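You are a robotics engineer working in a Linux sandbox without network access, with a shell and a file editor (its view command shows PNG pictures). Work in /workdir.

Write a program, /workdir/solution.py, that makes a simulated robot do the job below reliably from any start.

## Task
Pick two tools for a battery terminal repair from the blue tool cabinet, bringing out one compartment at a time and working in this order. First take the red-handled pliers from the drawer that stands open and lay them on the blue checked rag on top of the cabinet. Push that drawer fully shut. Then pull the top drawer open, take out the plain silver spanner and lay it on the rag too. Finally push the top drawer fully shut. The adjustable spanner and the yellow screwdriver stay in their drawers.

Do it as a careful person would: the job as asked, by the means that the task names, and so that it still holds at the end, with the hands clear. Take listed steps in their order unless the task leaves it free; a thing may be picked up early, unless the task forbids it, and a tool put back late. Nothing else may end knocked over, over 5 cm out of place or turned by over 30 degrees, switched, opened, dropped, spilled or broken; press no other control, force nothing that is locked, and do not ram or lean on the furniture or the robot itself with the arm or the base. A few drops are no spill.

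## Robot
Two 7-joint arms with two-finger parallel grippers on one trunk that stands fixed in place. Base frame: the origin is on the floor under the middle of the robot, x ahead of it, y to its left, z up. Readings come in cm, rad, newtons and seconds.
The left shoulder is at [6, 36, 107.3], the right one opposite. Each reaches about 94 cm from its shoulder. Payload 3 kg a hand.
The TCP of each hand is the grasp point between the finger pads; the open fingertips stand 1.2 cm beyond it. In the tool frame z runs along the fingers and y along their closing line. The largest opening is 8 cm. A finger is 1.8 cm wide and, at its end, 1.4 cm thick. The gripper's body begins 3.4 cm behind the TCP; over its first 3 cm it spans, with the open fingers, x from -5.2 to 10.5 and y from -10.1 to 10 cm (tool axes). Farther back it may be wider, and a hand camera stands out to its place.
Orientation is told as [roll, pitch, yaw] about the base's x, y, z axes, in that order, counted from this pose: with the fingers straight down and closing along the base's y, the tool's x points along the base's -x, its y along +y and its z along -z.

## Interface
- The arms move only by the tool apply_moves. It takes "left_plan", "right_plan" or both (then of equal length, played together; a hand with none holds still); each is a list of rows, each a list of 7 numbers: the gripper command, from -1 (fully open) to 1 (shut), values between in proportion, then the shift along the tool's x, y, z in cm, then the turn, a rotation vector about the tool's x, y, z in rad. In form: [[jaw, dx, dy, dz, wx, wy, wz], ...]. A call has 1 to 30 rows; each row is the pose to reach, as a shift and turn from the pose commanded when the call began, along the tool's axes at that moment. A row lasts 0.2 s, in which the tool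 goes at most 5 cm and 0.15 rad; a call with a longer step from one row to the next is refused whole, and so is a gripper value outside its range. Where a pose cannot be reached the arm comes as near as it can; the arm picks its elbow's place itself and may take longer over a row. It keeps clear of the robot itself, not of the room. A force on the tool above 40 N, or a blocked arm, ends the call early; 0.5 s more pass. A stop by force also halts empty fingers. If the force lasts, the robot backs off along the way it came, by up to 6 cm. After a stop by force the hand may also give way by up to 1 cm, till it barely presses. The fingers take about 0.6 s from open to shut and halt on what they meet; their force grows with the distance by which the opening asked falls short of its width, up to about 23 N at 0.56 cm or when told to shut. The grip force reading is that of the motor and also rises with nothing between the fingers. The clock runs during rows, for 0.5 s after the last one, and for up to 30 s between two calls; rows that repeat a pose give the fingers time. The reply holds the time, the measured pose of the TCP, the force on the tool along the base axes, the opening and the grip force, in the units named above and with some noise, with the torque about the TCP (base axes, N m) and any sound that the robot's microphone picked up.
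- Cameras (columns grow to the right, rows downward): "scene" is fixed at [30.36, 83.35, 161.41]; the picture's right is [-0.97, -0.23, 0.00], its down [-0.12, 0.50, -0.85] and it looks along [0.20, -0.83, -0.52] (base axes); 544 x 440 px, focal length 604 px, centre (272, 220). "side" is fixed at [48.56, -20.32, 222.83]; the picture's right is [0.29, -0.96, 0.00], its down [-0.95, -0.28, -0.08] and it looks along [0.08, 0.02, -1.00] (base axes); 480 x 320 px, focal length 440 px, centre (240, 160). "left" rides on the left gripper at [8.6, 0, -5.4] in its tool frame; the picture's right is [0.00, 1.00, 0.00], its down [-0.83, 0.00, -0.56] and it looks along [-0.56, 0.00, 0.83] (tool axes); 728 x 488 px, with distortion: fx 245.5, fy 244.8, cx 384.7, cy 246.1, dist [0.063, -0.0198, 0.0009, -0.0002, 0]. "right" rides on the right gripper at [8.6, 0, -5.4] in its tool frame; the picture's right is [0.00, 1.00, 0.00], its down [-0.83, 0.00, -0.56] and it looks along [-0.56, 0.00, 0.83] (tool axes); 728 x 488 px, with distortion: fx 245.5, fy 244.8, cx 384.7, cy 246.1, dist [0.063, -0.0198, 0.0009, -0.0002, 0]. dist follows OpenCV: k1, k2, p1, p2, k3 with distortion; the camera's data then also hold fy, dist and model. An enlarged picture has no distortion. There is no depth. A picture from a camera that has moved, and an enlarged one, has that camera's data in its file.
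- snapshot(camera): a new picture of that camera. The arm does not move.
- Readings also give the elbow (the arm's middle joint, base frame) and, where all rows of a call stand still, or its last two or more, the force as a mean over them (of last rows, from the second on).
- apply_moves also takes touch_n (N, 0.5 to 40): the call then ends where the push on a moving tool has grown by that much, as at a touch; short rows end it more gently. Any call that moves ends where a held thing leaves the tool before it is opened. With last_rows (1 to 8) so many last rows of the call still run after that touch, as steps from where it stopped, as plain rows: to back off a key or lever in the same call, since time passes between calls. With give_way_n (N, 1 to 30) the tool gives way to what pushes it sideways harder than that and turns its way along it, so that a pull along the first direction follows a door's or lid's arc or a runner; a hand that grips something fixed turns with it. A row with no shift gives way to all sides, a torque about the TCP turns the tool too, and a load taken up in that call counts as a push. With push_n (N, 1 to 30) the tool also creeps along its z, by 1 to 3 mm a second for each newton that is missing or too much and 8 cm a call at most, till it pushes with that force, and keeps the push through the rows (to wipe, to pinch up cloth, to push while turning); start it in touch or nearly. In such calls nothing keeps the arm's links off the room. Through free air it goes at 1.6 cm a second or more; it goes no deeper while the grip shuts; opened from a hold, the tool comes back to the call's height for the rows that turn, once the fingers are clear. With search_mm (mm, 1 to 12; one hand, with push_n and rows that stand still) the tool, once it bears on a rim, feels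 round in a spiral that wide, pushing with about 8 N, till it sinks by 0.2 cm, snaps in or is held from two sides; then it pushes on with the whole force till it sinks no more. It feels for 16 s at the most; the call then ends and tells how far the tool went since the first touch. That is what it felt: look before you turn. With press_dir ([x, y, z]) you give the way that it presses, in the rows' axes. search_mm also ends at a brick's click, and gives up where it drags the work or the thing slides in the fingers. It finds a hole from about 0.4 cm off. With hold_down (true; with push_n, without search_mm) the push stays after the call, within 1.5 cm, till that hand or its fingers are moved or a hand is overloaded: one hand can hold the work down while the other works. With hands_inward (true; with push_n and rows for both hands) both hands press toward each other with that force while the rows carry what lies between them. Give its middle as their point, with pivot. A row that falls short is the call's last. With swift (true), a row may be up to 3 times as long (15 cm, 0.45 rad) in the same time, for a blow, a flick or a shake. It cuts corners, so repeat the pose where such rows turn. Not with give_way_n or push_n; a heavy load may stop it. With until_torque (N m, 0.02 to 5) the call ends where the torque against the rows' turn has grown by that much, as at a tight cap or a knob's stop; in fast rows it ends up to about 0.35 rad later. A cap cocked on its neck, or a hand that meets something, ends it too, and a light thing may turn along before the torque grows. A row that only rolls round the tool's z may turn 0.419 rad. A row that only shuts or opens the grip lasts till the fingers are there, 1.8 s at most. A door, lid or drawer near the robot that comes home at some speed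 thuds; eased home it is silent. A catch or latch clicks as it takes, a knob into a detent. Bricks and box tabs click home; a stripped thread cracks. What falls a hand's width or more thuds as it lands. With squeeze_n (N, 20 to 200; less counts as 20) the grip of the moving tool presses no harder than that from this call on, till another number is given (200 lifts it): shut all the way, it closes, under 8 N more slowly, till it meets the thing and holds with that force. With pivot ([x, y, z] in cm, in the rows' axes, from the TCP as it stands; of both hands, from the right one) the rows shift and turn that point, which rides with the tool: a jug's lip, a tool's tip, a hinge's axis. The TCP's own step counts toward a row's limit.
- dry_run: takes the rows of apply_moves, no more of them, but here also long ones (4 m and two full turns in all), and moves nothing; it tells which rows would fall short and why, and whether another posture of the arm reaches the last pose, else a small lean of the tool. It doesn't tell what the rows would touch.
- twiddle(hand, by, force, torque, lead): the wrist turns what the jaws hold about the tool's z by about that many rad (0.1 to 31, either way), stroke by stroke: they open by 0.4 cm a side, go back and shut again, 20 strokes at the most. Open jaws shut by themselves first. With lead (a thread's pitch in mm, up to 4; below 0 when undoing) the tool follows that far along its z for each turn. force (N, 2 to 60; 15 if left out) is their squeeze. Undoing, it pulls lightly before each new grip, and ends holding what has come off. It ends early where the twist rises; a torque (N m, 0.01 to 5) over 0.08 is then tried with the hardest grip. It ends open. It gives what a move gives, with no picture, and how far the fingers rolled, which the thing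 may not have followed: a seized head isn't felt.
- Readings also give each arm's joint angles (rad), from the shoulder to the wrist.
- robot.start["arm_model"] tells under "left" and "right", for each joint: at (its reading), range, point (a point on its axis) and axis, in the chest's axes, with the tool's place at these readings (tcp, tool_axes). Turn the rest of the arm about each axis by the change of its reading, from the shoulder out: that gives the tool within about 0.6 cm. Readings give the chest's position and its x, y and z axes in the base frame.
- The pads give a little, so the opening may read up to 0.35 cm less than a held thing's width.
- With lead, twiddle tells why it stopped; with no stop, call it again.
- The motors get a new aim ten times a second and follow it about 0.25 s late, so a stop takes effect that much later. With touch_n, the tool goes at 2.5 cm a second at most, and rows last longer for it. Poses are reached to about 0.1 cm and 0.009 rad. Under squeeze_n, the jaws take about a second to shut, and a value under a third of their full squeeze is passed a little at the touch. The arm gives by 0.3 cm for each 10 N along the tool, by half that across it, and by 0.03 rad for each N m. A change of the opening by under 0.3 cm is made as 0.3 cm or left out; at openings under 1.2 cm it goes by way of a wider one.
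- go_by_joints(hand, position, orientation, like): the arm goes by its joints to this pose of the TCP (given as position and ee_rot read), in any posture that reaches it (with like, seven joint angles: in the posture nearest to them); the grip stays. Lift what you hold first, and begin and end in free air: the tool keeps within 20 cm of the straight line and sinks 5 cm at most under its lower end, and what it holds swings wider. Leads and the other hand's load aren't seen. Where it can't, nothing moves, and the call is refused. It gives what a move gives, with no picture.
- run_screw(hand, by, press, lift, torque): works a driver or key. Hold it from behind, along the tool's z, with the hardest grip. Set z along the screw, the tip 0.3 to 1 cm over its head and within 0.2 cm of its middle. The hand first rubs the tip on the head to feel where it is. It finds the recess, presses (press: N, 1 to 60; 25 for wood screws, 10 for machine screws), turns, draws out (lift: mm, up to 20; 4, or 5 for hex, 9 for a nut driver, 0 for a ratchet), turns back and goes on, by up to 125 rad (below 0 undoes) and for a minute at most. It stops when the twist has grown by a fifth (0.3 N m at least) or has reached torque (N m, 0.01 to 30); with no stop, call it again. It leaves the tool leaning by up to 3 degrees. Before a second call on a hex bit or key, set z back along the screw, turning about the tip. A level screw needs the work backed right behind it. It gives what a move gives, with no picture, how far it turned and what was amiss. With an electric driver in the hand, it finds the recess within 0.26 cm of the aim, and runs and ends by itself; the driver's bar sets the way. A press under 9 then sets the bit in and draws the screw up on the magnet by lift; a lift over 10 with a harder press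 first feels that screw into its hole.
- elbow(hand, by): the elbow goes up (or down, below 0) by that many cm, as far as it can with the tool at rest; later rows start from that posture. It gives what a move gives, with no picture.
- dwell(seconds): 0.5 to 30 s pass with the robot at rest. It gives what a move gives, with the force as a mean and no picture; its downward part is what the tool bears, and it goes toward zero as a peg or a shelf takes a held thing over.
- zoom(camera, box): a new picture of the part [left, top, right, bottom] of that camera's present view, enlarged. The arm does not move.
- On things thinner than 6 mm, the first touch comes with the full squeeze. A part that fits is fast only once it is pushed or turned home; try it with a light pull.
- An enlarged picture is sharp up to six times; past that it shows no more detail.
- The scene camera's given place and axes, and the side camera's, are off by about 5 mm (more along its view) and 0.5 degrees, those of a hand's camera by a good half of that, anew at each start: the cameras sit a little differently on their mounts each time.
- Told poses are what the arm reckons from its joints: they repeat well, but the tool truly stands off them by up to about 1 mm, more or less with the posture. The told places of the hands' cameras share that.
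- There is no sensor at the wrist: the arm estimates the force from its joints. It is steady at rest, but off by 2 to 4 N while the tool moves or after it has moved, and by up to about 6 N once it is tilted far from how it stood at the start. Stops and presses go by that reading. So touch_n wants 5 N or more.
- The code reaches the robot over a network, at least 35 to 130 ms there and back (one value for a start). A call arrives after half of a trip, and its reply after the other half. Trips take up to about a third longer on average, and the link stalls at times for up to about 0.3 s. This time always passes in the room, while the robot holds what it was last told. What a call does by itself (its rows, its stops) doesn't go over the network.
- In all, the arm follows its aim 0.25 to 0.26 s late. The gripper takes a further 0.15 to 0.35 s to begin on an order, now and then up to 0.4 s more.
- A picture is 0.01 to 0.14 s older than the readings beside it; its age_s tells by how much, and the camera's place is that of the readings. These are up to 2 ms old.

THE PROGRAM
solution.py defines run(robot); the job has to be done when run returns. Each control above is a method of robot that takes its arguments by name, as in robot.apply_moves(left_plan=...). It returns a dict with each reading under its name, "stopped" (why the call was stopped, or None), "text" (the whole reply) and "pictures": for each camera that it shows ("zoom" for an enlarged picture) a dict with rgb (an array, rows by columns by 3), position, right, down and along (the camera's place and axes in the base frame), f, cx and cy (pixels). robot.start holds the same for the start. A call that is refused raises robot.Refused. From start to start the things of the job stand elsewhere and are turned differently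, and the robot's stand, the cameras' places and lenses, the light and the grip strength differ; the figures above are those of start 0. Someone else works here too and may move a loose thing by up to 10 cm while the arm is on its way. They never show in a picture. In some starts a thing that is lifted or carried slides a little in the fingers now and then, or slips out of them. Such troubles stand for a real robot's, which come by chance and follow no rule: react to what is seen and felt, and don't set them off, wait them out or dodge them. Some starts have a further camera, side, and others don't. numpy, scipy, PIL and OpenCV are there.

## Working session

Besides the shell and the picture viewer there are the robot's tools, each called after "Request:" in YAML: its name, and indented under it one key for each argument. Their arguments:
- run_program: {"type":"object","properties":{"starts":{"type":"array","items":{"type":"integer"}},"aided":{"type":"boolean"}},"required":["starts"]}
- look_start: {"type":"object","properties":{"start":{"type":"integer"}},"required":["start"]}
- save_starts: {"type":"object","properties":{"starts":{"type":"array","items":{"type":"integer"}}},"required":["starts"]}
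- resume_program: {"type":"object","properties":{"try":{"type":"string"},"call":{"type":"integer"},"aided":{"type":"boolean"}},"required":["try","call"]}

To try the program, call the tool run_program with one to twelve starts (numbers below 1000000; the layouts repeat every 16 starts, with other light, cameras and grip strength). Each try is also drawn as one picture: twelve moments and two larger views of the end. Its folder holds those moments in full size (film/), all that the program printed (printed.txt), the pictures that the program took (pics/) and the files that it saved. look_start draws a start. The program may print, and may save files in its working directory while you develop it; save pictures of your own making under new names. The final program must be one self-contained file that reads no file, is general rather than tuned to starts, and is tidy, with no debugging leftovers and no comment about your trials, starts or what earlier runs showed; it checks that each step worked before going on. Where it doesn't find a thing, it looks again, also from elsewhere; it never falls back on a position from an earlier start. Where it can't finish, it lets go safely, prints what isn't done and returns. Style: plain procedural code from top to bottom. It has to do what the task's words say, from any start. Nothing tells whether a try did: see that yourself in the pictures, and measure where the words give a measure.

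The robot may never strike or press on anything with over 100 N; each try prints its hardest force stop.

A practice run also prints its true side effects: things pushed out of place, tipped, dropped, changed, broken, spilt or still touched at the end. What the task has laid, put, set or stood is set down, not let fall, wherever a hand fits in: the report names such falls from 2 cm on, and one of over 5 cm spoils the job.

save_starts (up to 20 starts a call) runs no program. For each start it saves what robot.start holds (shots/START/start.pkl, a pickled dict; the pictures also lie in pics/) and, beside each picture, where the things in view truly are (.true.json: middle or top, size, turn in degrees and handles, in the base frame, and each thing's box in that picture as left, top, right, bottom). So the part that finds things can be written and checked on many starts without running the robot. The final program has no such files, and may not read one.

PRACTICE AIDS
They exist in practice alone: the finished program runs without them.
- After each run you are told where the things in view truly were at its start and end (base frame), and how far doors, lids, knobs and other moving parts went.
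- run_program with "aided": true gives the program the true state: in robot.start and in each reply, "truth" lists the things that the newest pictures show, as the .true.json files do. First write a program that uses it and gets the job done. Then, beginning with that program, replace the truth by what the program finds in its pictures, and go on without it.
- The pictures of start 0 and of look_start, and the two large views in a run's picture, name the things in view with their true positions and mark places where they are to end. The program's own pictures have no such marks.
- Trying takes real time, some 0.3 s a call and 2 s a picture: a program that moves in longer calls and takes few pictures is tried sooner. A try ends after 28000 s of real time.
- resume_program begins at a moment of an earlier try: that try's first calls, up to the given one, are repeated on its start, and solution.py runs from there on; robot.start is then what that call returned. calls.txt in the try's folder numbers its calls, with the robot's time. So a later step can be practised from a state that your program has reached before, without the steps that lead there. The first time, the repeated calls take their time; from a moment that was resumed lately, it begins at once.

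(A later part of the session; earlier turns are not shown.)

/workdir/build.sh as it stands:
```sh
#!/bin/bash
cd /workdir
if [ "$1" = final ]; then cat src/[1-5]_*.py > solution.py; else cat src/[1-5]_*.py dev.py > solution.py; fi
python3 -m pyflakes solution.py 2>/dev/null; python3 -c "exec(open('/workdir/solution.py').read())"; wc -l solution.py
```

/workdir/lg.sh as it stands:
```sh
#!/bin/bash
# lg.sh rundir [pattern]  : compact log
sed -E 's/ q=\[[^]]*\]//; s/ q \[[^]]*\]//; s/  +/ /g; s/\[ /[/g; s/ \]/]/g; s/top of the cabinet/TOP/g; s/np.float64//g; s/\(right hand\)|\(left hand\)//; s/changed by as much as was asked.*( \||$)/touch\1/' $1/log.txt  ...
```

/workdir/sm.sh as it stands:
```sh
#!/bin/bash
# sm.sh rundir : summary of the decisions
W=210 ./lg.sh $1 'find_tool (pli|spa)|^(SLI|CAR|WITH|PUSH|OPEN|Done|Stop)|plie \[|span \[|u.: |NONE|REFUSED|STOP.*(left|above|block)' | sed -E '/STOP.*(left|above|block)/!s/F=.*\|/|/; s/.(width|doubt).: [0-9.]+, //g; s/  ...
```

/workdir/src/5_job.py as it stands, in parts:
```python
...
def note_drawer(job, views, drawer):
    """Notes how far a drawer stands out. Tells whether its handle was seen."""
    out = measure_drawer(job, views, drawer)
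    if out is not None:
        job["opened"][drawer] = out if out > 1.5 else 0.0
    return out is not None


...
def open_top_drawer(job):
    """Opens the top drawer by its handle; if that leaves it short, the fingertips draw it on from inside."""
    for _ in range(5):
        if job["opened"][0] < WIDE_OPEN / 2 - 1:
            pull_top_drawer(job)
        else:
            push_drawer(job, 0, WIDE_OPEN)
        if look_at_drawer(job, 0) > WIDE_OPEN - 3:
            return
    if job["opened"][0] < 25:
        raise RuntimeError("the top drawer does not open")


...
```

```bash
cd /workdir; sed -i 's/if look_at_drawer(job, 0) > WIDE_OPEN - 3:/if look_at_drawer(job, 0) > WIDE_OPEN - 2:/' src/5_job.py; ./build.sh; for r in runs/012_start15{2,3,6,7,8,9}; do echo == $r; ./sm.sh $r; done | cut -c1-170
```

```text
1312 solution.py
== runs/012_start152
 #1 go t=4 p=[-3.1 44.23 124.37] | plie [-6.94 13.7 73.7] y-16 t1; sec=30.00; top=0.00
 pliers in 1: [-7.05 14.4] y-15 fit 0.93 
 choose cost 0.7 {'u': 0.3, 'v': 0.0, 'facing': 0.0, 'tilt': 0.18, 'spin': 0.0} goal [22.88 -9.41 0.05]
 pliers in 1: [-7.3 14.65] y-16 fit 0.75 
 pliers in 1: [-7.05 14.4] y-17 fit 0.67 
CARRY []
 #18 ap13 t=47 p=[-10.98 14.64 97.88] F=[-1. 1. -0.] w=0.00 g=15 ['heard: thud'] STOP row 11 : the held thing left the tool; the commanded pose is no | plie [-12.04 14.32
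WITHDRAW []
 pliers in 1: [-12.05 14.9] y-15 fit 0.94 
 choose cost 0.3 {'u': 0.3, 'v': 0.0, 'facing': 0.0, 'tilt': 0.2, 'spin': 3.14} goal [25.18 -9.29 0.05]
 pliers in 1: [-11.8 15.15] y-16 fit 0.90 
 pliers in 1: [-11.3 14.9] y-17 fit 0.83 
CARRY []
 pliersT 0.88 ;PUSH_DRAWER [1, 0.0]
OPEN_TOP_DRAWER []
 #80 snapshot {'camera': 'right'} | span [-22.52 -5.43 84.1] y43 t1
 spanner in 0: [-22.61 -5.6] y43 fit 0.83 
 choose cost 0.7 {'u': 2.5, 'v': 0.0, 'facing': 3.14, 'tilt': 0.2, 'spin': 3.14} goal [25.21 -0.31 0.05]
 spanner in 0: [-22.86 -5.85] y43 fit 0.83 
 spanner in 0: [-22.86 -5.85] y43 fit 0.81 
CARRY []
 #97 ap6 t=234 p=[-21. -4.15 87.53] F=[-1. 2. -0.] w=0.00 g=18 STOP row 6 : the held thing left the tool; the commanded pose is now | span [-22.22 -5.23 84.1] y44 t1
WITHDRAW []
 spanner in 0: [-22.36 -5.35] y44 fit 0.84 
 choose cost 0.9 {'u': 2.5, 'v': 0.0, 'facing': 3.14, 'tilt': 0.35, 'spin': 3.14} goal [25.21 -0.31 0.05]
 spanner in 0: [-22.36 -5.6] y44 fit 0.84 
 spanner in 0: [-22.36 -5.6] y44 fit 0.80 
CARRY []
 pliersT 0.88 ; spannerT 0.76 ;PUSH_DRAWER [0, 0.0]
 spannerT 0.75 ; pliersT 0.88 ; pliersT 0.88 ; spannerT 0.75 ;Done: the pliers and the spanner lie on the rag and both drawers are shut.
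== runs/012_start153
 #1 go t=4 p=[-20.55 59.71 124.41] | plie [-17.9 13.5 73.7] y123 t1; sec=30.00; top=0.00
 pliers in 1: [-18.63 12.9] y122 fit 0.93 
 choose cost 4.3 {'u': -6.5, 'v': 0.0, 'facing': 0.0, 'tilt': 0.18, 'spin': 0.0} goal [25.18 -9.29 0.05]
PUSH_DRAWER [1, 37.1]
 #9 ap7 t=25 p=[-29.17 3.99 81.68] | plie [-23.1 13.51 73.7] y123 t1; sec=35.15
 #10 ap8 t=28 p=[-31.07 4. 81.68] | plie [-25. 13.52 73.7] y123 t1; sec=37.06
 pliers in 1: [-25.75 12.9] y123 fit 0.94 
 choose cost 4.3 {'u': -6.5, 'v': 0.0, 'facing': 0.0, 'tilt': 0.18, 'spin': 0.0} goal [25.18 -9.29 0.05]
 choose cost 2.4 {'u': -6.5, 'v': -0.5, 'above': 0.0, 'facing': 3.14, 'tilt': 0.0, 'spin': 3.14} goal (6, 0)
 pliers in 1: [-25.75 13.15] y123 fit 0.90 
 pliers in 1: [-25.75 13.15] y123 fit 0.84 
SLIDE []
WITHDRAW []
 pliers in 1: [-19.75 13.15] y125 fit 0.92 
 choose cost 0.3 {'u': 0.3, 'v': 0.0, 'facing': 3.14, 'tilt': 0.2, 'spin': 3.14} goal [25.18 -9.29 0.05]
 pliers in 1: [-19.5 13.15] y126 fit 0.94 
 pliers in 1: [-19.5 13.4] y125 fit 0.92 
CARRY []
 pliersT 0.90 ;PUSH_DRAWER [1, 0.0]
OPEN_TOP_DRAWER []
 #94 snapshot {'camera': 'right'} | span [-23.25 -11.99 84.1] y-123 t1
 spanner in 0: [-23.21 -11.85] y-123 fit 0.88 
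 choose cost 0.7 {'u': -2.0, 'v': 0.0, 'facing': 0.0, 'tilt': 0.2, 'spin': 3.14} goal [25.21 -0.31 0.05]
 spanner in 0: [-23.21 -11.85] y-123 fit 0.86 
 spanner in 0: [-23.21 -11.85] y-123 fit 0.88 
CARRY []
 pliersT 0.90 ; spannerT 0.74 ;PUSH_DRAWER [0, 0.0]
 spannerT 0.74 ; pliersT 0.90 ; pliersT 0.90 ; spannerT 0.74 ;Done: the pliers and the spanner lie on the rag and both drawers are shut.
== runs/012_start156
 #1 go t=4 p=[-20.61 60.01 124.38] | plie [-2.66 4.66 73.7] y15 t1; sec=30.00; top=0.00
 pliers in 1: [-2.65 5.4] y15 fit 0.88 
 choose cost 0.6 {'u': -1.8, 'v': 0.0, 'facing': 0.0, 'tilt': 0.18, 'spin': 0.0} goal [25.18 -9.29 0.05]
 pliers in 1: [-2.4 5.4] y14 fit 0.85 
 pliers in 1: [-1.65 5.65] y15 fit 0.79 
CARRY []
 #16 ap6 t=44 p=[-12.83 4.97 79.27] F=[0. 1. -0.] w=4.14 g=0 STOP row 5 : the held thing left the tool; the commanded pose is now | plie [-7.86 4.57 73.7] y15 t1
WITHDRAW []
 pliers in 1: [-8.03 5.15] y15 fit 0.93 
 choose cost 0.3 {'u': 0.3, 'v': 0.0, 'facing': 0.0, 'tilt': 0.18, 'spin': 0.0} goal [25.18 -9.29 0.05]
 pliers in 1: [-8.28 5.15] y16 fit 0.83 
 pliers in 1: [-7.53 5.4] y16 fit 0.70 
CARRY []
 #34 ap12 t=98 p=[-11.02 5.32 101.38] F=[-0. 1. -1.] w=3.51 g=0 ['heard: thud'] STOP row 12 : the held thing left the tool; the commanded pose is no | plie [-11.84 12.78 
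WITHDRAW []
 pliers in 1: [-12.03 15.65] y-5 s0.24 fit 0.68 
 choose cost 0.3 {'u': 0.3, 'v': 0.0, 'facing': 0.0, 'tilt': 0.2, 'spin': 3.14} goal [25.18 -9.29 0.05]
 pliers in 1: [-12.28 15.9] y-6 s0.24 fit 0.65 
 pliers in 1: [-12.28 15.9] y-5 s0.24 fit 0.56 
CARRY []
 #54 ap3 t=146 p=[-11.96 15.86 79.39] F=[1. 1. 0.] w=2.52 g=0 STOP row 3 : the held thing left the tool; the commanded pose is now | plie [-11.74 15.48 73.7] y-11 t1
WITHDRAW []
 pliers in 1: [-11.78 16.15] y-10 fit 0.91 
 choose cost 0.5 {'u': 0.3, 'v': 0.0, 'facing': 0.0, 'tilt': 0.35, 'spin': 3.14} goal [25.18 -9.29 0.05]
 pliers in 1: [-11.78 16.4] y-11 fit 0.92 
 pliers in 1: [-11.78 16.4] y-11 fit 0.83 
CARRY []
 #74 ap24 t=209 p=[25.58 -9.1 101.37] | plie [25.42 -9.89 100.7] y3 t4
 pliersT 0.88 ;PUSH_DRAWER [1, 0.0]
OPEN_TOP_DRAWER []
 #112 snapshot {'camera': 'right'} | span [-4.5 -15.83 84.1] y92 t1
 spanner in 0: [-4.44 -16.35] y93 fit 0.94 
 choose NONE 
 choose cost 2.9 {'u': 0.0, 'v': -2.1, 'above': 0.0, 'facing': 4.71, 'tilt': 0.18, 'spin': 0.0} goal [-6.99 -0.37]
 spanner in 0: [-4.44 -16.1] y93 fit 0.85 
 spanner in 0: [-4.44 -16.35] y93 fit 0.83 
SLIDE []
WITHDRAW []
 spanner in 0: [-10.69 -16.6] y95 fit 0.89 
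 choose cost 0.7 {'u': 2.5, 'v': 0.0, 'facing': 3.14, 'tilt': 0.2, 'spin': 3.14} goal [24.71 -0.31 0.05]
 spanner in 0: [-10.94 -16.1] y94 fit 0.86 
 spanner in 0: [-10.94 -15.85] y94 fit 0.79 
CARRY []
 pliersT 0.89 ; spannerT 0.78 ;PUSH_DRAWER [0, 0.0]
 spannerT 0.78 ; pliersT 0.89 ; pliersT 0.89 ; spannerT 0.78 ;Done: the pliers and the spanner lie on the rag and both drawers are shut.
== runs/012_start157
 #1 go t=5 p=[-28.54 54.6 124.4] | plie [2.6 21.01 73.7] y36 t1; sec=30.00; top=0.00
 pliers in 1: [1.5 21.4] y37 fit 0.74 
 choose NONE 
PUSH_DRAWER [1, 37.1]
 #9 ap8 t=26 p=[-28.92 3.97 81.71] | plie [-2.3 21.02 73.7] y36 t1; sec=34.95
 #10 ap9 t=28 p=[-31.12 3.95 81.7] | plie [-4.5 21.02 73.7] y36 t1; sec=37.15
 pliers in 1: [-5.25 21.65] y37 fit 0.88 
 choose cost 1.2 {'u': -1.8, 'v': 0.0, 'facing': 0.0, 'tilt': 0.58, 'spin': 3.14} goal [25.18 -9.29 0.05]
 pliers in 1: [-5. 21.65] y35 fit 0.91 
 pliers in 1: [-5. 21.65] y35 fit 0.79 
CARRY []
 #29 ap6 t=75 p=[-6.46 20.58 76.48] F=[1. -1. -0.] w=3.42 g=0 STOP row 5 : the held thing left the tool; the commanded pose is now | plie [-4.6 21.02 73.7] y36 t1
WITHDRAW []
 pliers in 1: [-5.25 21.65] y37 fit 0.88 
 choose cost 1.5 {'u': -1.8, 'v': 0.0, 'facing': 0.0, 'tilt': 0.47, 'spin': 3.14} goal [22.88 -9.41 0.05]
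 pliers in 1: [-5.25 21.65] y36 fit 0.91 
 pliers in 1: [-5. 21.65] y35 fit 0.82 
CARRY []
 #53 ap6 t=143 p=[-6.75 20.59 76.83] F=[1. -1. 0.] w=4.23 g=0 STOP row 6 : the held thing left the tool; the commanded pose is now | plie [-5. 21.02 73.7] y35 t1
WITHDRAW []
 pliers in 1: [-5.66 21.65] y36 fit 0.88 
 choose cost 2.0 {'u': -1.8, 'v': 0.0, 'facing': 0.0, 'tilt': 0.58, 'spin': 3.14} goal [25.18 -9.29 0.05]
 pliers in 1: [-5.66 21.65] y35 fit 0.92 
 pliers in 1: [-5.66 21.65] y35 fit 0.80 
CARRY []
 pliersT 0.90 ;PUSH_DRAWER [1, 0.0]
OPEN_TOP_DRAWER []
 #111 snapshot {'camera': 'right'} | span [-15.59 -20.65 84.1] y-63 t1
 spanner in 0: [-15.82 -20.1] y-63 fit 0.76 
 choose cost 1.7 {'u': -2.0, 'v': 0.0, 'facing': 0.0, 'tilt': 0.58, 'spin': 3.14} goal [22.91 -0.43 0.05]
 spanner in 0: [-15.82 -20.35] y-63 fit 0.75 
 spanner in 0: [-15.82 -20.35] y-63 fit 0.52 
CARRY []
 #128 ap7 t=337 p=[-16.69 -18.54 101.64] | span [-15.59 -20.65 100.3] y-63 t4
 #129 ap13 t=340 p=[-16.68 -18.63 101.53] | span [-14.38 -18.45 100.2] y3 t3
 #130 ap22 t=345 p=[20.82 -0.3 101.51] | span [23.16 -0.14 100.] y4 t8
 pliersT 0.89 ; spannerT 0.79 ;PUSH_DRAWER [0, 0.0]
 spannerT 0.79 ; pliersT 0.89 ; pliersT 0.90 ; spannerT 0.79 ;Done: the pliers and the spanner lie on the rag and both drawers are shut.
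== runs/012_start158
 #1 go t=5 p=[-61.24 -28.9 124.45] | plie [-17.14 6.65 73.7] y59 t1; sec=30.00; top=0.00
 pliers in 1: [-18.07 7.4] y59 fit 0.91 
 choose cost 3.7 {'u': 4.8, 'v': 0.0, 'facing': 3.14, 'tilt': 0.33, 'spin': 0.0} goal [24.74 -0.8 0.05]
PUSH_DRAWER [1, 37.1]
 #10 ap7 t=26 p=[-29. -4.01 81.71] | plie [-22.09 6.65 73.7] y59 t1; sec=35.01
 pliers in 1: [-24.39 7.4] y60 fit 0.92 
 choose cost 3.3 {'u': 4.8, 'v': 0.0, 'facing': 3.14, 'tilt': 0.18, 'spin': 0.0} goal [24.66 0.69 0.05]
 choose cost 1.9 {'u': 4.8, 'v': -1.95, 'above': 0.0, 'facing': 0.0, 'tilt': 0.0, 'spin': 0.0} goal (6, 0)
 pliers in 1: [-24.39 6.9] y60 fit 0.71 
 pliers in 1: [-24.14 7.15] y60 fit 0.67 
SLIDE []
WITHDRAW []
 pliers in 1: [-17.39 6.15] y59 fit 0.94 
 choose cost 0.3 {'u': -1.8, 'v': 0.0, 'facing': 0.0, 'tilt': 0.0, 'spin': 3.14} goal [24.66 0.69 0.05]
 pliers in 1: [-16.64 6.15] y58 fit 0.90 
 pliers in 1: [-16.64 6.15] y58 fit 0.87 
CARRY []
 #49 ap13 t=137 p=[-17.67 4.68 101.32] | plie [-16.43 5.23 100.6] y58 t6
 #50 ap11 t=139 p=[-17.58 4.57 101.2] | plie [-16.36 3.89 100.5] y3 t6
 #51 ap22 t=144 p=[22.82 0.39 101.19] | plie [24.01 -0.31 100.5] y3 t7
 pliersT 0.87 ;PUSH_DRAWER [1, 0.0]
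OPEN_TOP_DRAWER []
 #89 snapshot {'camera': 'left'} | span [-21.89 -12.51 84.1] y-200 t1
 spanner in 0: [-21.43 -12.85] y160 fit 0.90 
 choose cost 0.4 {'u': 0.3, 'v': 0.0, 'facing': 3.14, 'tilt': 0.2, 'spin': 3.14} goal [24.63 -8.79 0.05]
 spanner in 0: [-21.18 -12.85] y159 fit 0.72 
 spanner in 0: [-21.68 -12.6] y-22 fit 0.53 
CARRY []
 #105 ap6 t=273 p=[-21.41 -12.78 101.37] F=[-0. 1. 0.] w=0.00 g=21 ['heard: thud'] STOP row 6 : the held thing left the tool; the commanded pose is now | span [-21.96 -13
WITHDRAW []
 spanner in 0: [-21.19 -13.1] y-173 fit 0.87 
 choose cost 0.6 {'u': 0.3, 'v': 0.0, 'facing': 3.14, 'tilt': 0.35, 'spin': 3.14} goal [24.63 -8.79 0.05]
 spanner in 0: [-21.44 -13.1] y-173 fit 0.81 
 spanner in 0: [-21.69 -13.1] y8 fit 0.54 
CARRY []
 pliersT 0.84 ; spannerT 0.76 ;PUSH_DRAWER [0, 0.0]
 spannerT 0.76 ; pliersT 0.85 ; pliersT 0.85 ; spannerT 0.77 ;Done: the pliers and the spanner lie on the rag and both drawers are shut.
== runs/012_start159
 #1 go t=4 p=[-8.49 43.09 121.55] | plie [-0.67 19.66 73.7] y-30 t1; sec=30.00; top=0.00
 pliers in 1: [-0.49 20.15] y-29 fit 0.79 
 choose NONE 
PUSH_DRAWER [1, 37.1]
 #10 ap8 t=28 p=[-29.12 4. 81.71] | plie [-5.77 19.67 73.7] y-30 t1; sec=35.07
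 #11 ap8 t=30 p=[-31.09 3.98 81.71] | plie [-7.67 19.67 73.7] y-30 t1; sec=37.02
 pliers in 1: [-7.5 20.15] y-29 fit 0.88 
 choose NONE 
 choose cost 1.0 {'u': 0.3, 'v': -0.85, 'above': 0.0, 'facing': 3.14, 'tilt': 0.0, 'spin': 3.14} goal (-10, -6)
 pliers in 1: [-7.25 20.15] y-30 fit 0.85 
 pliers in 1: [-7.5 20.15] y-31 fit 0.72 
SLIDE []
WITHDRAW []
 pliers in 1: [-17.75 13.4] y-32 fit 0.95 
 choose cost 0.3 {'u': 0.3, 'v': 0.0, 'facing': 0.0, 'tilt': 0.2, 'spin': 3.14} goal [25.18 -9.29 0.05]
 pliers in 1: [-17.75 13.65] y-33 fit 0.91 
 pliers in 1: [-17.75 13.65] y-33 fit 0.83 
CARRY []
 pliersT 0.89 ;PUSH_DRAWER [1, 0.0]
OPEN_TOP_DRAWER []
 #93 snapshot {'camera': 'right'} | span [-0.63 -22.44 84.1] y151 t1
 spanner in 0: [-0.6 -22.35] y151 fit 0.53 
 pliersT 0.89 ; spannerT 0.22 ; spanner in 0: [-0.34 -22.1] y152 fit 0.50 
 pliersT 0.82 ; spannerT 0.22 ; spanner in 0: [-0.45 -22.6] y150 fit 0.61 
 choose cost 2.6 {'u': 4.2, 'v': 0.0, 'facing': 3.14, 'tilt': 0.33, 'spin': 0.0} goal [24.71 0.19 0.05]
 choose cost 2.1 {'u': 7.2, 'v': 0.0, 'above': 0.0, 'facing': 3.14, 'tilt': 0.0, 'spin': 0.0} goal (-10, 10)
 spanner in 0: [-0.7 -22.6] y150 fit 0.56 
 spanner in 0: [-0.7 -22.6] y151 fit 0.48 
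SLIDE []
WITHDRAW []
 spanner in 0: [-10.45 -12.35] y152 fit 0.91 
 choose cost 0.6 {'u': 2.5, 'v': 0.0, 'facing': 3.14, 'tilt': 0.18, 'spin': 0.0} goal [24.71 0.19 0.05]
 spanner in 0: [-10.45 -12.6] y151 fit 0.79 
 spanner in 0: [-10.45 -12.6] y151 fit 0.60 
CARRY []
 pliersT 0.88 ; spannerT 0.72 ;PUSH_DRAWER [0, 0.0]
 spannerT 0.73 ; pliersT 0.89 ; pliersT 0.89 ; spannerT 0.74 ;Done: the pliers and the spanner lie on the rag and both drawers are shut.
```

Request:
run_program:
  starts: [160,176,162,163,164,165,174,175]
  aided: true

```text
start 160: the program ran to its end; ended at 273 s after 115 calls; force stops 0; side effects: none; picture: runs/013_start160/film.png
truly, at the start (base frame, cm): pliers middle [52.6, -6.2, 73.7], turned 158.0 degrees; blue checked rag middle [84.2, -22.2, 96.3], its own corners [[71.1, -10.5, 96.3], [72.3, -34.4, 96.3], [96.5, -33.4, 96.3], [95.3, -9.5, 96.3]], 100% lying open; second tool cabinet drawer middle [45.3, -18.0, 75.5], slid to 30.0 (shut 0.0, open 37.5); top tool cabinet drawer middle [75.3, -18.0, 86.3], slid to 0.0 (shut 0.0, open 37.5)
truly, at the end (base frame, cm): pliers middle [84.4, -24.6, 97.1], turned -177.0 degrees; blue checked rag middle [84.3, -22.2, 96.3], its own corners [[71.1, -10.6, 96.3], [72.5, -34.5, 96.3], [96.5, -33.3, 96.3], [95.3, -9.5, 96.3]], 100% lying open; second tool cabinet drawer middle [75.3, -18.0, 75.5], slid to -0.0 (shut 0.0, open 37.5); top tool cabinet drawer middle [75.3, -18.0, 86.3], slid to -0.0 (shut 0.0, open 37.5); spanner middle [83.4, -16.5, 96.8], turned -176.0 degrees
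truly, parts that move: second tool cabinet drawer slides from 0 (shut) to 375 (open) mm: 300 at the start, -0 to 300 on the way, -0 at the end; top tool cabinet drawer slides from 0 (shut) to 375 (open) mm: 0 at the start, 0 to 372.8 on the way, -0 at the end; digital scale tare button slides from 0 (shut) to 2 (open) mm: -0 at the start, -0 to -0 on the way, -0 at the end; third tool cabinet drawer slides from 0 (shut) to 375 (open) mm: 0 at the start, 0 to 0 on the way, 0 at the end
Done: the pliers and the spanner lie on the rag and both drawers are shut.

start 176: the program ran to its end; ended at 273 s after 114 calls; force stops 0; side effects: none; picture: runs/013_start176/film.png
truly, at the start (base frame, cm): pliers middle [52.6, -6.2, 73.7], turned 158.0 degrees; blue checked rag middle [84.2, -22.2, 96.3], its own corners [[71.1, -10.5, 96.3], [72.3, -34.4, 96.3], [96.5, -33.4, 96.3], [95.3, -9.5, 96.3]], 100% lying open; second tool cabinet drawer middle [45.3, -18.0, 75.5], slid to 30.0 (shut 0.0, open 37.5); top tool cabinet drawer middle [75.3, -18.0, 86.3], slid to 0.0 (shut 0.0, open 37.5); adjustable spanner middle [51.1, -31.9, 73.7], turned -88.0 degrees
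truly, at the end (base frame, cm): pliers middle [84.6, -25.0, 97.1], turned -176.0 degrees; blue checked rag middle [84.2, -22.2, 96.3], its own corners [[71.1, -10.5, 96.3], [72.4, -34.4, 96.3], [96.5, -33.3, 96.3], [95.3, -9.5, 96.3]], 100% lying open; second tool cabinet drawer middle [75.3, -18.0, 75.5], slid to -0.0 (shut 0.0, open 37.5); top tool cabinet drawer middle [75.3, -18.0, 86.3], slid to -0.0 (shut 0.0, open 37.5); spanner middle [83.7, -17.0, 96.8], turned -176.0 degrees
truly, parts that move: second tool cabinet drawer slides from 0 (shut) to 375 (open) mm: 300 at the start, -0 to 300 on the way, -0 at the end; top tool cabinet drawer slides from 0 (shut) to 375 (open) mm: 0 at the start, 0 to 371.8 on the way, -0 at the end; third tool cabinet drawer slides from 0 (shut) to 375 (open) mm: 0 at the start, 0 to 0 on the way, 0 at the end; fourth tool cabinet drawer slides from 0 (shut) to 375 (open) mm: 0 at the start, 0 to 0 on the way, 0 at the end; digital scale tare button slides from 0 (shut) to 2 (open) mm: -0 at the start, -0 to -0 on the way, -0 at the end
Done: the pliers and the spanner lie on the rag and both drawers are shut.

start 162: the program ran to its end; ended at 393 s after 155 calls; force stops 0; side effects: none; picture: runs/013_start162/film.png
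truly, at the start (base frame, cm): pliers middle [46.1, 15.0, 73.7], turned 136.0 degrees; blue checked rag middle [84.2, -12.2, 96.3], its own corners [[71.1, -0.5, 96.3], [72.3, -24.4, 96.3], [96.4, -23.4, 96.3], [95.3, 0.5, 96.3]], 100% lying open; second tool cabinet drawer middle [45.3, -8.0, 75.5], slid to 30.0 (shut 0.0, open 37.5); top tool cabinet drawer middle [75.3, -8.0, 86.3], slid to 0.0 (shut 0.0, open 37.5)
truly, at the end (base frame, cm): pliers middle [83.9, -17.9, 97.1], turned -177.0 degrees; blue checked rag middle [84.2, -12.2, 96.3], its own corners [[71.1, -0.5, 96.3], [72.3, -24.4, 96.3], [96.4, -23.4, 96.3], [95.3, 0.5, 96.3]], 100% lying open; second tool cabinet drawer middle [75.3, -8.0, 75.5], slid to -0.0 (shut 0.0, open 37.5); top tool cabinet drawer middle [75.3, -8.0, 86.3], slid to -0.0 (shut 0.0, open 37.5); spanner middle [84.6, -8.1, 96.8], turned 3.0 degrees
truly, parts that move: second tool cabinet drawer slides from 0 (shut) to 375 (open) mm: 300 at the start, -0 to 372.9 on the way, -0 at the end; top tool cabinet drawer slides from 0 (shut) to 375 (open) mm: 0 at the start, 0 to 369.1 on the way, -0 at the end; third tool cabinet drawer slides from 0 (shut) to 375 (open) mm: 0 at the start, 0 to 0 on the way, 0 at the end; digital scale tare button slides from 0 (shut) to 2 (open) mm: -0 at the start, -0 to -0 on the way, -0 at the end; fourth tool cabinet drawer slides from 0 (shut) to 375 (open) mm: 0 at the start, 0 to 0 on the way, 0 at the end
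Done: the pliers and the spanner lie on the rag and both drawers are shut.

start 163: the program ran to its end; ended at 298 s after 115 calls; force stops 0; side effects: none; picture: runs/013_start163/film.png
truly, at the start (base frame, cm): pliers middle [64.6, -2.4, 73.7], turned -29.0 degrees; blue checked rag middle [94.2, -12.2, 96.3], its own corners [[81.1, -0.5, 96.3], [82.3, -24.4, 96.3], [106.5, -23.4, 96.3], [105.3, 0.5, 96.3]], 100% lying open; second tool cabinet drawer middle [55.3, -8.0, 75.5], slid to 30.0 (shut 0.0, open 37.5); top tool cabinet drawer middle [85.3, -8.0, 86.3], slid to 0.0 (shut 0.0, open 37.5)
truly, at the end (base frame, cm): pliers middle [92.1, -18.0, 97.1], turned 8.0 degrees; blue checked rag middle [94.1, -12.2, 96.3], its own corners [[81.1, -0.5, 96.3], [82.3, -24.4, 96.3], [106.4, -23.4, 96.3], [105.2, 0.5, 96.3]], 100% lying open; second tool cabinet drawer middle [85.3, -8.0, 75.5], slid to -0.0 (shut 0.0, open 37.5); top tool cabinet drawer middle [85.3, -8.0, 86.3], slid to -0.0 (shut 0.0, open 37.5); spanner middle [91.9, -8.4, 96.8], turned -176.0 degrees
truly, parts that move: second tool cabinet drawer slides from 0 (shut) to 375 (open) mm: 300 at the start, -0 to 300 on the way, -0 at the end; top tool cabinet drawer slides from 0 (shut) to 375 (open) mm: 0 at the start, 0 to 370.4 on the way, -0 at the end; third tool cabinet drawer slides from 0 (shut) to 375 (open) mm: 0 at the start, 0 to 0 on the way, 0 at the end; fourth tool cabinet drawer slides from 0 (shut) to 375 (open) mm: 0 at the start, 0 to 0 on the way, 0 at the end; digital scale tare button slides from 0 (shut) to 2 (open) mm: -0 at the start, -0 to -0 on the way, -0 at the end
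Done: the pliers and the spanner lie on the rag and both drawers are shut.

start 164: the program ran to its end; ended at 394 s after 157 calls; force stops 0; side effects: none; picture: runs/013_start164/film.png
truly, at the start (base frame, cm): pliers middle [50.3, -3.8, 73.7], turned -65.0 degrees; blue checked rag middle [94.2, -12.2, 96.3], its own corners [[81.1, -0.5, 96.3], [82.3, -24.4, 96.3], [106.4, -23.4, 96.3], [105.3, 0.5, 96.3]], 100% lying open; second tool cabinet drawer middle [55.3, -8.0, 75.5], slid to 30.0 (shut 0.0, open 37.5); top tool cabinet drawer middle [85.3, -8.0, 86.3], slid to 0.0 (shut 0.0, open 37.5)
truly, at the end (base frame, cm): pliers middle [92.1, -18.3, 97.1], turned 2.0 degrees; blue checked rag middle [94.2, -12.2, 96.3], its own corners [[81.1, -0.5, 96.3], [82.4, -24.4, 96.3], [106.4, -23.4, 96.3], [105.3, 0.5, 96.3]], 100% lying open; second tool cabinet drawer middle [85.3, -8.0, 75.5], slid to -0.0 (shut 0.0, open 37.5); top tool cabinet drawer middle [85.3, -8.0, 86.3], slid to -0.0 (shut 0.0, open 37.5); spanner middle [91.1, -7.9, 96.8], turned 4.0 degrees
truly, parts that move: second tool cabinet drawer slides from 0 (shut) to 375 (open) mm: 300 at the start, -0 to 370.8 on the way, -0 at the end; top tool cabinet drawer slides from 0 (shut) to 375 (open) mm: 0 at the start, 0 to 370.9 on the way, -0 at the end; third tool cabinet drawer slides from 0 (shut) to 375 (open) mm: 0 at the start, 0 to 0 on the way, 0 at the end; digital scale tare button slides from 0 (shut) to 2 (open) mm: -0 at the start, -0 to -0 on the way, -0 at the end; fourth tool cabinet drawer slides from 0 (shut) to 375 (open) mm: 0 at the start, 0 to 0 on the way, 0 at the end
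Done: the pliers and the spanner lie on the rag and both drawers are shut.

start 165: the program ran to its end; ended at 279 s after 116 calls; force stops 0; side effects: none; picture: runs/013_start165/film.png
truly, at the start (base frame, cm): pliers middle [67.5, -5.6, 73.7], turned -73.0 degrees; blue checked rag middle [94.2, -17.2, 96.3], its own corners [[81.1, -5.5, 96.3], [82.3, -29.4, 96.3], [106.5, -28.4, 96.3], [105.3, -4.5, 96.3]], 100% lying open; second tool cabinet drawer middle [55.3, -13.0, 75.5], slid to 30.0 (shut 0.0, open 37.5); top tool cabinet drawer middle [85.3, -13.0, 86.3], slid to 0.0 (shut 0.0, open 37.5)
truly, at the end (base frame, cm): pliers middle [94.1, -22.9, 97.1], turned 3.0 degrees; blue checked rag middle [94.2, -17.2, 96.3], its own corners [[81.1, -5.5, 96.3], [82.3, -29.4, 96.3], [106.5, -28.4, 96.3], [105.3, -4.5, 96.3]], 100% lying open; second tool cabinet drawer middle [85.3, -13.0, 75.5], slid to -0.0 (shut 0.0, open 37.5); top tool cabinet drawer middle [85.3, -13.0, 86.3], slid to -0.0 (shut 0.0, open 37.5); spanner middle [92.3, -13.4, 96.8], turned 4.0 degrees
truly, parts that move: second tool cabinet drawer slides from 0 (shut) to 375 (open) mm: 300 at the start, -0 to 371.6 on the way, -0 at the end; top tool cabinet drawer slides from 0 (shut) to 375 (open) mm: 0 at the start, 0 to 370.1 on the way, -0 at the end; third tool cabinet drawer slides from 0 (shut) to 375 (open) mm: 0 at the start, 0 to 0 on the way, 0 at the end; fourth tool cabinet drawer slides from 0 (shut) to 375 (open) mm: 0 at the start, 0 to 0 on the way, 0 at the end; digital scale tare button slides from 0 (shut) to 2 (open) mm: -0 at the start, -0 to -0 on the way, -0 at the end
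Done: the pliers and the spanner lie on the rag and both drawers are shut.

start 174: the program ran to its end; ended at 340 s after 134 calls; force stops 0; side effects: none; picture: runs/013_start174/film.png
truly, at the start (base frame, cm): pliers middle [44.6, 36.1, 73.7], turned 104.0 degrees; blue checked rag middle [82.3, 58.0, 96.3], its own corners [[64.8, 57.0, 96.3], [82.5, 41.0, 96.3], [98.8, 58.8, 96.3], [81.1, 74.8, 96.3]], 100% lying open; second tool cabinet drawer middle [51.8, 33.4, 75.5], slid to 30.0 (shut 0.0, open 37.5); top tool cabinet drawer middle [73.0, 54.7, 86.3], slid to 0.0 (shut 0.0, open 37.5)
truly, at the end (base frame, cm): pliers middle [79.5, 60.7, 97.1], turned 48.0 degrees; blue checked rag middle [82.2, 58.0, 96.3], its own corners [[64.7, 57.0, 96.3], [82.5, 41.0, 96.3], [98.8, 58.8, 96.3], [81.1, 74.8, 96.3]], 100% lying open; second tool cabinet drawer middle [73.0, 54.7, 75.5], slid to -0.0 (shut 0.0, open 37.5); top tool cabinet drawer middle [73.0, 54.7, 86.3], slid to -0.0 (shut 0.0, open 37.5); spanner middle [85.5, 55.3, 96.8], turned -131.0 degrees
truly, parts that move: second tool cabinet drawer slides from 0 (shut) to 375 (open) mm: 300 at the start, -0 to 362.5 on the way, -0 at the end; top tool cabinet drawer slides from 0 (shut) to 375 (open) mm: 0 at the start, 0 to 370 on the way, -0 at the end; third tool cabinet drawer slides from 0 (shut) to 375 (open) mm: 0 at the start, 0 to 0 on the way, 0 at the end; fourth tool cabinet drawer slides from 0 (shut) to 375 (open) mm: 0 at the start, 0 to 0 on the way, 0 at the end
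Done: the pliers and the spanner lie on the rag and both drawers are shut.

start 175: the program ran to its end; ended at 456 s after 171 calls; force stops 0; side effects: none; picture: runs/013_start175/film.png
truly, at the start (base frame, cm): pliers middle [58.6, 11.7, 73.7], turned -30.0 degrees; blue checked rag middle [84.2, -12.2, 96.3], its own corners [[71.1, -0.5, 96.3], [72.3, -24.4, 96.3], [96.4, -23.4, 96.3], [95.3, 0.5, 96.3]], 100% lying open; second tool cabinet drawer middle [45.3, -8.0, 75.5], slid to 30.0 (shut 0.0, open 37.5); top tool cabinet drawer middle [75.3, -8.0, 86.3], slid to 0.0 (shut 0.0, open 37.5)
truly, at the end (base frame, cm): pliers middle [84.1, -16.8, 97.1], turned -177.0 degrees; blue checked rag middle [84.2, -12.2, 96.3], its own corners [[71.1, -0.5, 96.3], [72.3, -24.4, 96.3], [96.4, -23.4, 96.3], [95.3, 0.5, 96.3]], 100% lying open; second tool cabinet drawer middle [75.3, -8.0, 75.5], slid to -0.0 (shut 0.0, open 37.5); top tool cabinet drawer middle [75.3, -8.0, 86.3], slid to -0.0 (shut 0.0, open 37.5); spanner middle [81.0, -8.3, 96.8], turned -176.0 degrees
truly, parts that move: second tool cabinet drawer slides from 0 (shut) to 375 (open) mm: 300 at the start, -0 to 372.4 on the way, -0 at the end; top tool cabinet drawer slides from 0 (shut) to 375 (open) mm: 0 at the start, 0 to 370.3 on the way, -0 at the end; third tool cabinet drawer slides from 0 (shut) to 375 (open) mm: 0 at the start, 0 to 0 on the way, 0 at the end; digital scale tare button slides from 0 (shut) to 2 (open) mm: -0 at the start, -0 to -0 on the way, -0 at the end
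Done: the pliers and the spanner lie on the rag and both drawers are shut.
```

```bash
cd /workdir; for r in runs/013_*; do echo $r; W=150 ./lg.sh $r 'measure_dr|^PUSH|^PULL|REFU|blocked' | sed 's/measure_drawer//; s/(0\.[0-9]s)//' | tr '\n' ';'; echo; done; W=190 ./lg.sh runs/013_start160 | sed -n '/^PULL/,/^LAY/p'
```

```text
runs/013_start160
  (1, 29.76) ;  (1, None) ;PUSH_DRAWER [1, 0.0];  (1, 0.0) ;PULL_TOP_DRAWER [];  (0, 33.88) ;PUSH_DRAWER [0, 37.1];  (0, 37.08) ;  (0, None) ;PUSH_DRAWER [0, 0.0];  (0, 0.0) ;
runs/013_start162
  (1, 30.04) ;  (1, None) ;  (1, None) ;PUSH_DRAWER [1, 37.1];  (1, None) ;  (1, None) ;PUSH_DRAWER [1, 0.0];  (1, 0.04) ;PULL_TOP_DRAWER [];  (0, 36.88) ;  (0, None) ;PUSH_DRAWER [0, 0.0];  (0, 0.0) ;
runs/013_start163
  (1, 29.83) ;  (1, None) ;  (1, 29.75) ;PUSH_DRAWER [1, 0.0];  (1, 0.0) ;PULL_TOP_DRAWER [];  (0, 36.92) ;  (0, None) ;PUSH_DRAWER [0, 0.0];  (0, 0.0) ;
runs/013_start164
  (1, 29.95) ;  (1, None) ;PUSH_DRAWER [1, 37.1];  (1, None) ;  (1, None) ;PUSH_DRAWER [1, 0.0];  (1, 0.0) ;PULL_TOP_DRAWER [];  (0, 37.11) ;  (0, None) ;  (0, None) ;PUSH_DRAWER [0, 0.0];  (0, 0.0) ;
runs/013_start165
  (1, 29.98) ;  (1, None) ;PUSH_DRAWER [1, 37.1];  (1, None) ;PUSH_DRAWER [1, 0.0];  (1, 0.0) ;PULL_TOP_DRAWER [];  (0, 37.07) ;  (0, None) ;PUSH_DRAWER [0, 0.0];  (0, 0.0) ;
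runs/013_start174
  (1, 29.92) ;  (1, None) ;PUSH_DRAWER [1, 37.1];  (1, None) ;  (1, None) ;PUSH_DRAWER [1, 0.0];  (1, 0.12) ;PULL_TOP_DRAWER [];  (0, 36.95) ;  (0, 36.84) ;PUSH_DRAWER [0, 0.0];  (0, 0.04) ;
runs/013_start175
  (1, 29.98) ;  (1, None) ;PUSH_DRAWER [1, 37.1];  (1, None) ;  (1, None) ;  (1, None) ;PUSH_DRAWER [1, 0.0];  (1, 0.0) ;PULL_TOP_DRAWER [];  (0, 36.9) ;  (0, None) ;  (0, None) ;PUSH_DRAWER [0, 0.0];  (0, 0.0) ;
runs/013_start176
  (1, 29.81) ;  (1, None) ;PUSH_DRAWER [1, 0.0];  (1, 0.03) ;PULL_TOP_DRAWER [];  (0, 33.96) ;PUSH_DRAWER [0, 37.1];  (0, 37.15) ;  (0, None) ;PUSH_DRAWER [0, 0.0];  (0, 0.0) ;
PULL_TOP_DRAWER []
 choose NONE (0.4s)
 choose cost 1.0 {} goal at [-6.71 20. 92.05] z [0.96 -0.3 -0.] (0.4s)
 #41 go t=106 p=[-8.67 8.36 102.3] F=[-6. 1. -2.] w=7.99 g=0 dq=0.03 
 #42 go t=108 p=[-4.68 15.83 99.04] F=[-3. 1. -2.] w=7.99 g=0 dq=0.03 
 #43 go t=109 p=[-6.71 20. 92.03] F=[-3. 0. -1.] w=7.99 g=0 dq=0.05 
 #44 ap6 t=112 p=[-6.71 19.99 92.04] F=[-3. -0. -2.] w=7.00 g=0 
 #45 ap4 t=113 p=[-2.68 20. 92.04] F=[-4. -0. -2.] w=7.00 g=0 
 #46 ap15 t=116 p=[1.24 19.95 92.02] F=[-4. 1. -1.] w=7.00 g=0 {'touch_n': 8} 
 #47 ap6 t=119 p=[1.23 19.96 91.96] F=[-4. 1. -2.] w=1.60 g=27 {'give_way_n': 4} | top=0.03
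 #48 ap11 t=122 p=[-1.1 19.98 91.95] F=[1. 2. -3.] w=1.60 g=27 {'give_way_n': 8} | top=2.38
 #49 ap30 t=128 p=[-30.85 20.1 92.01] F=[-0. 3. -7.] w=1.56 g=27 {'give_way_n': 8} | top=32.16
 #50 ap2 t=129 p=[-32.79 20.08 92.] F=[-1. 2. -9.] w=1.56 g=27 {'give_way_n': 8} | top=34.09
 #51 ap6 t=132 p=[-32.81 20.11 91.95] F=[-5. -0. -2.] w=7.00 g=0 {'give_way_n': 4} 
 #52 ap18 t=136 p=[-37.77 20.05 101.98] F=[-4. 1. -3.] w=7.00 g=0 
LOOK [(0.1455840603397509), 0]
 choose cost 0.0 {} goal at [-21.79 0. 111.25] z [-0.21 -0. -0.98] (0.1s)
 #53 go t=138 p=[-34.33 7.39 102.41] F=[-2. -2. -2.] w=7.00 g=0 dq=0.12 
 #54 go t=140 p=[-31.95 2.74 103.7] F=[0. -2. -2.] w=7.00 g=0 dq=0.01 
 #55 go t=141 p=[-21.79 -0.03 111.23] F=[0. 1. -0.] w=7.00 g=0 dq=0.03 
 #56 ap6 t=143 p=[-21.83 0.03 111.24] F=[1. 0. 2.] w=7.99 g=0 
 #57 snapshot {'camera': 'right'} | span [-4.33 -15.52 84.1] y145 t1
 measure_drawer (0, 33.88) (0.0s)
PUSH_DRAWER [0, 37.1]
 choose cost 0.4 {} goal at [-25.41 20. 101.49] z [-0.25 0. -0.97] (0.3s)
 #58 go t=145 p=[-25.46 20. 101.45] F=[1. -1. 1.] w=7.99 g=0 dq=0.02 
 #59 ap6 t=148 p=[-25.41 19.99 101.47] F=[-0. -1. 2.] w=0.00 g=21 
 #60 ap6 t=152 p=[-25.39 20. 92.51] F=[1. -0. 2.] w=0.00 g=21 {'touch_n': 10} 
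 #61 ap7 t=154 p=[-27.91 19.98 92.45] F=[3. -1. 1.] w=0.00 g=21 
 #62 ap3 t=155 p=[-29.23 19.98 92.53] F=[4. 0. 0.] w=0.00 g=21 | top=35.40; span [-5.63 -15.52 84.1] y145 t1
 #63 ap8 t=157 p=[-31.09 20. 92.55] F=[5. -1. 0.] w=0.00 g=21 {'touch_n': 25} | top=37.28; span [-7.53 -15.51 84.1] y145 t1
 #64 ap9 t=160 p=[-23.25 20.01 100.48] F=[1. -1. 0.] w=0.00 g=21 
LOOK [0.10533333333333328, 0]
 choose cost 0.0 {} goal at [-23.1 0. 111.14] z [-0.25 -0. -0.97] (0.1s)
 #65 go t=162 p=[-23.13 -0.04 111.14] F=[1. 1. 1.] w=0.00 g=22 dq=0.03 
 #66 ap6 t=164 p=[-23.11 -0.03 111.16] F=[1. 1. 1.] w=7.99 g=0 
 #67 snapshot {'camera': 'right'}
 measure_drawer (0, 37.08) (0.0s)
LAY_ON_RAG ['spanner', [0, 'TOP']]
```

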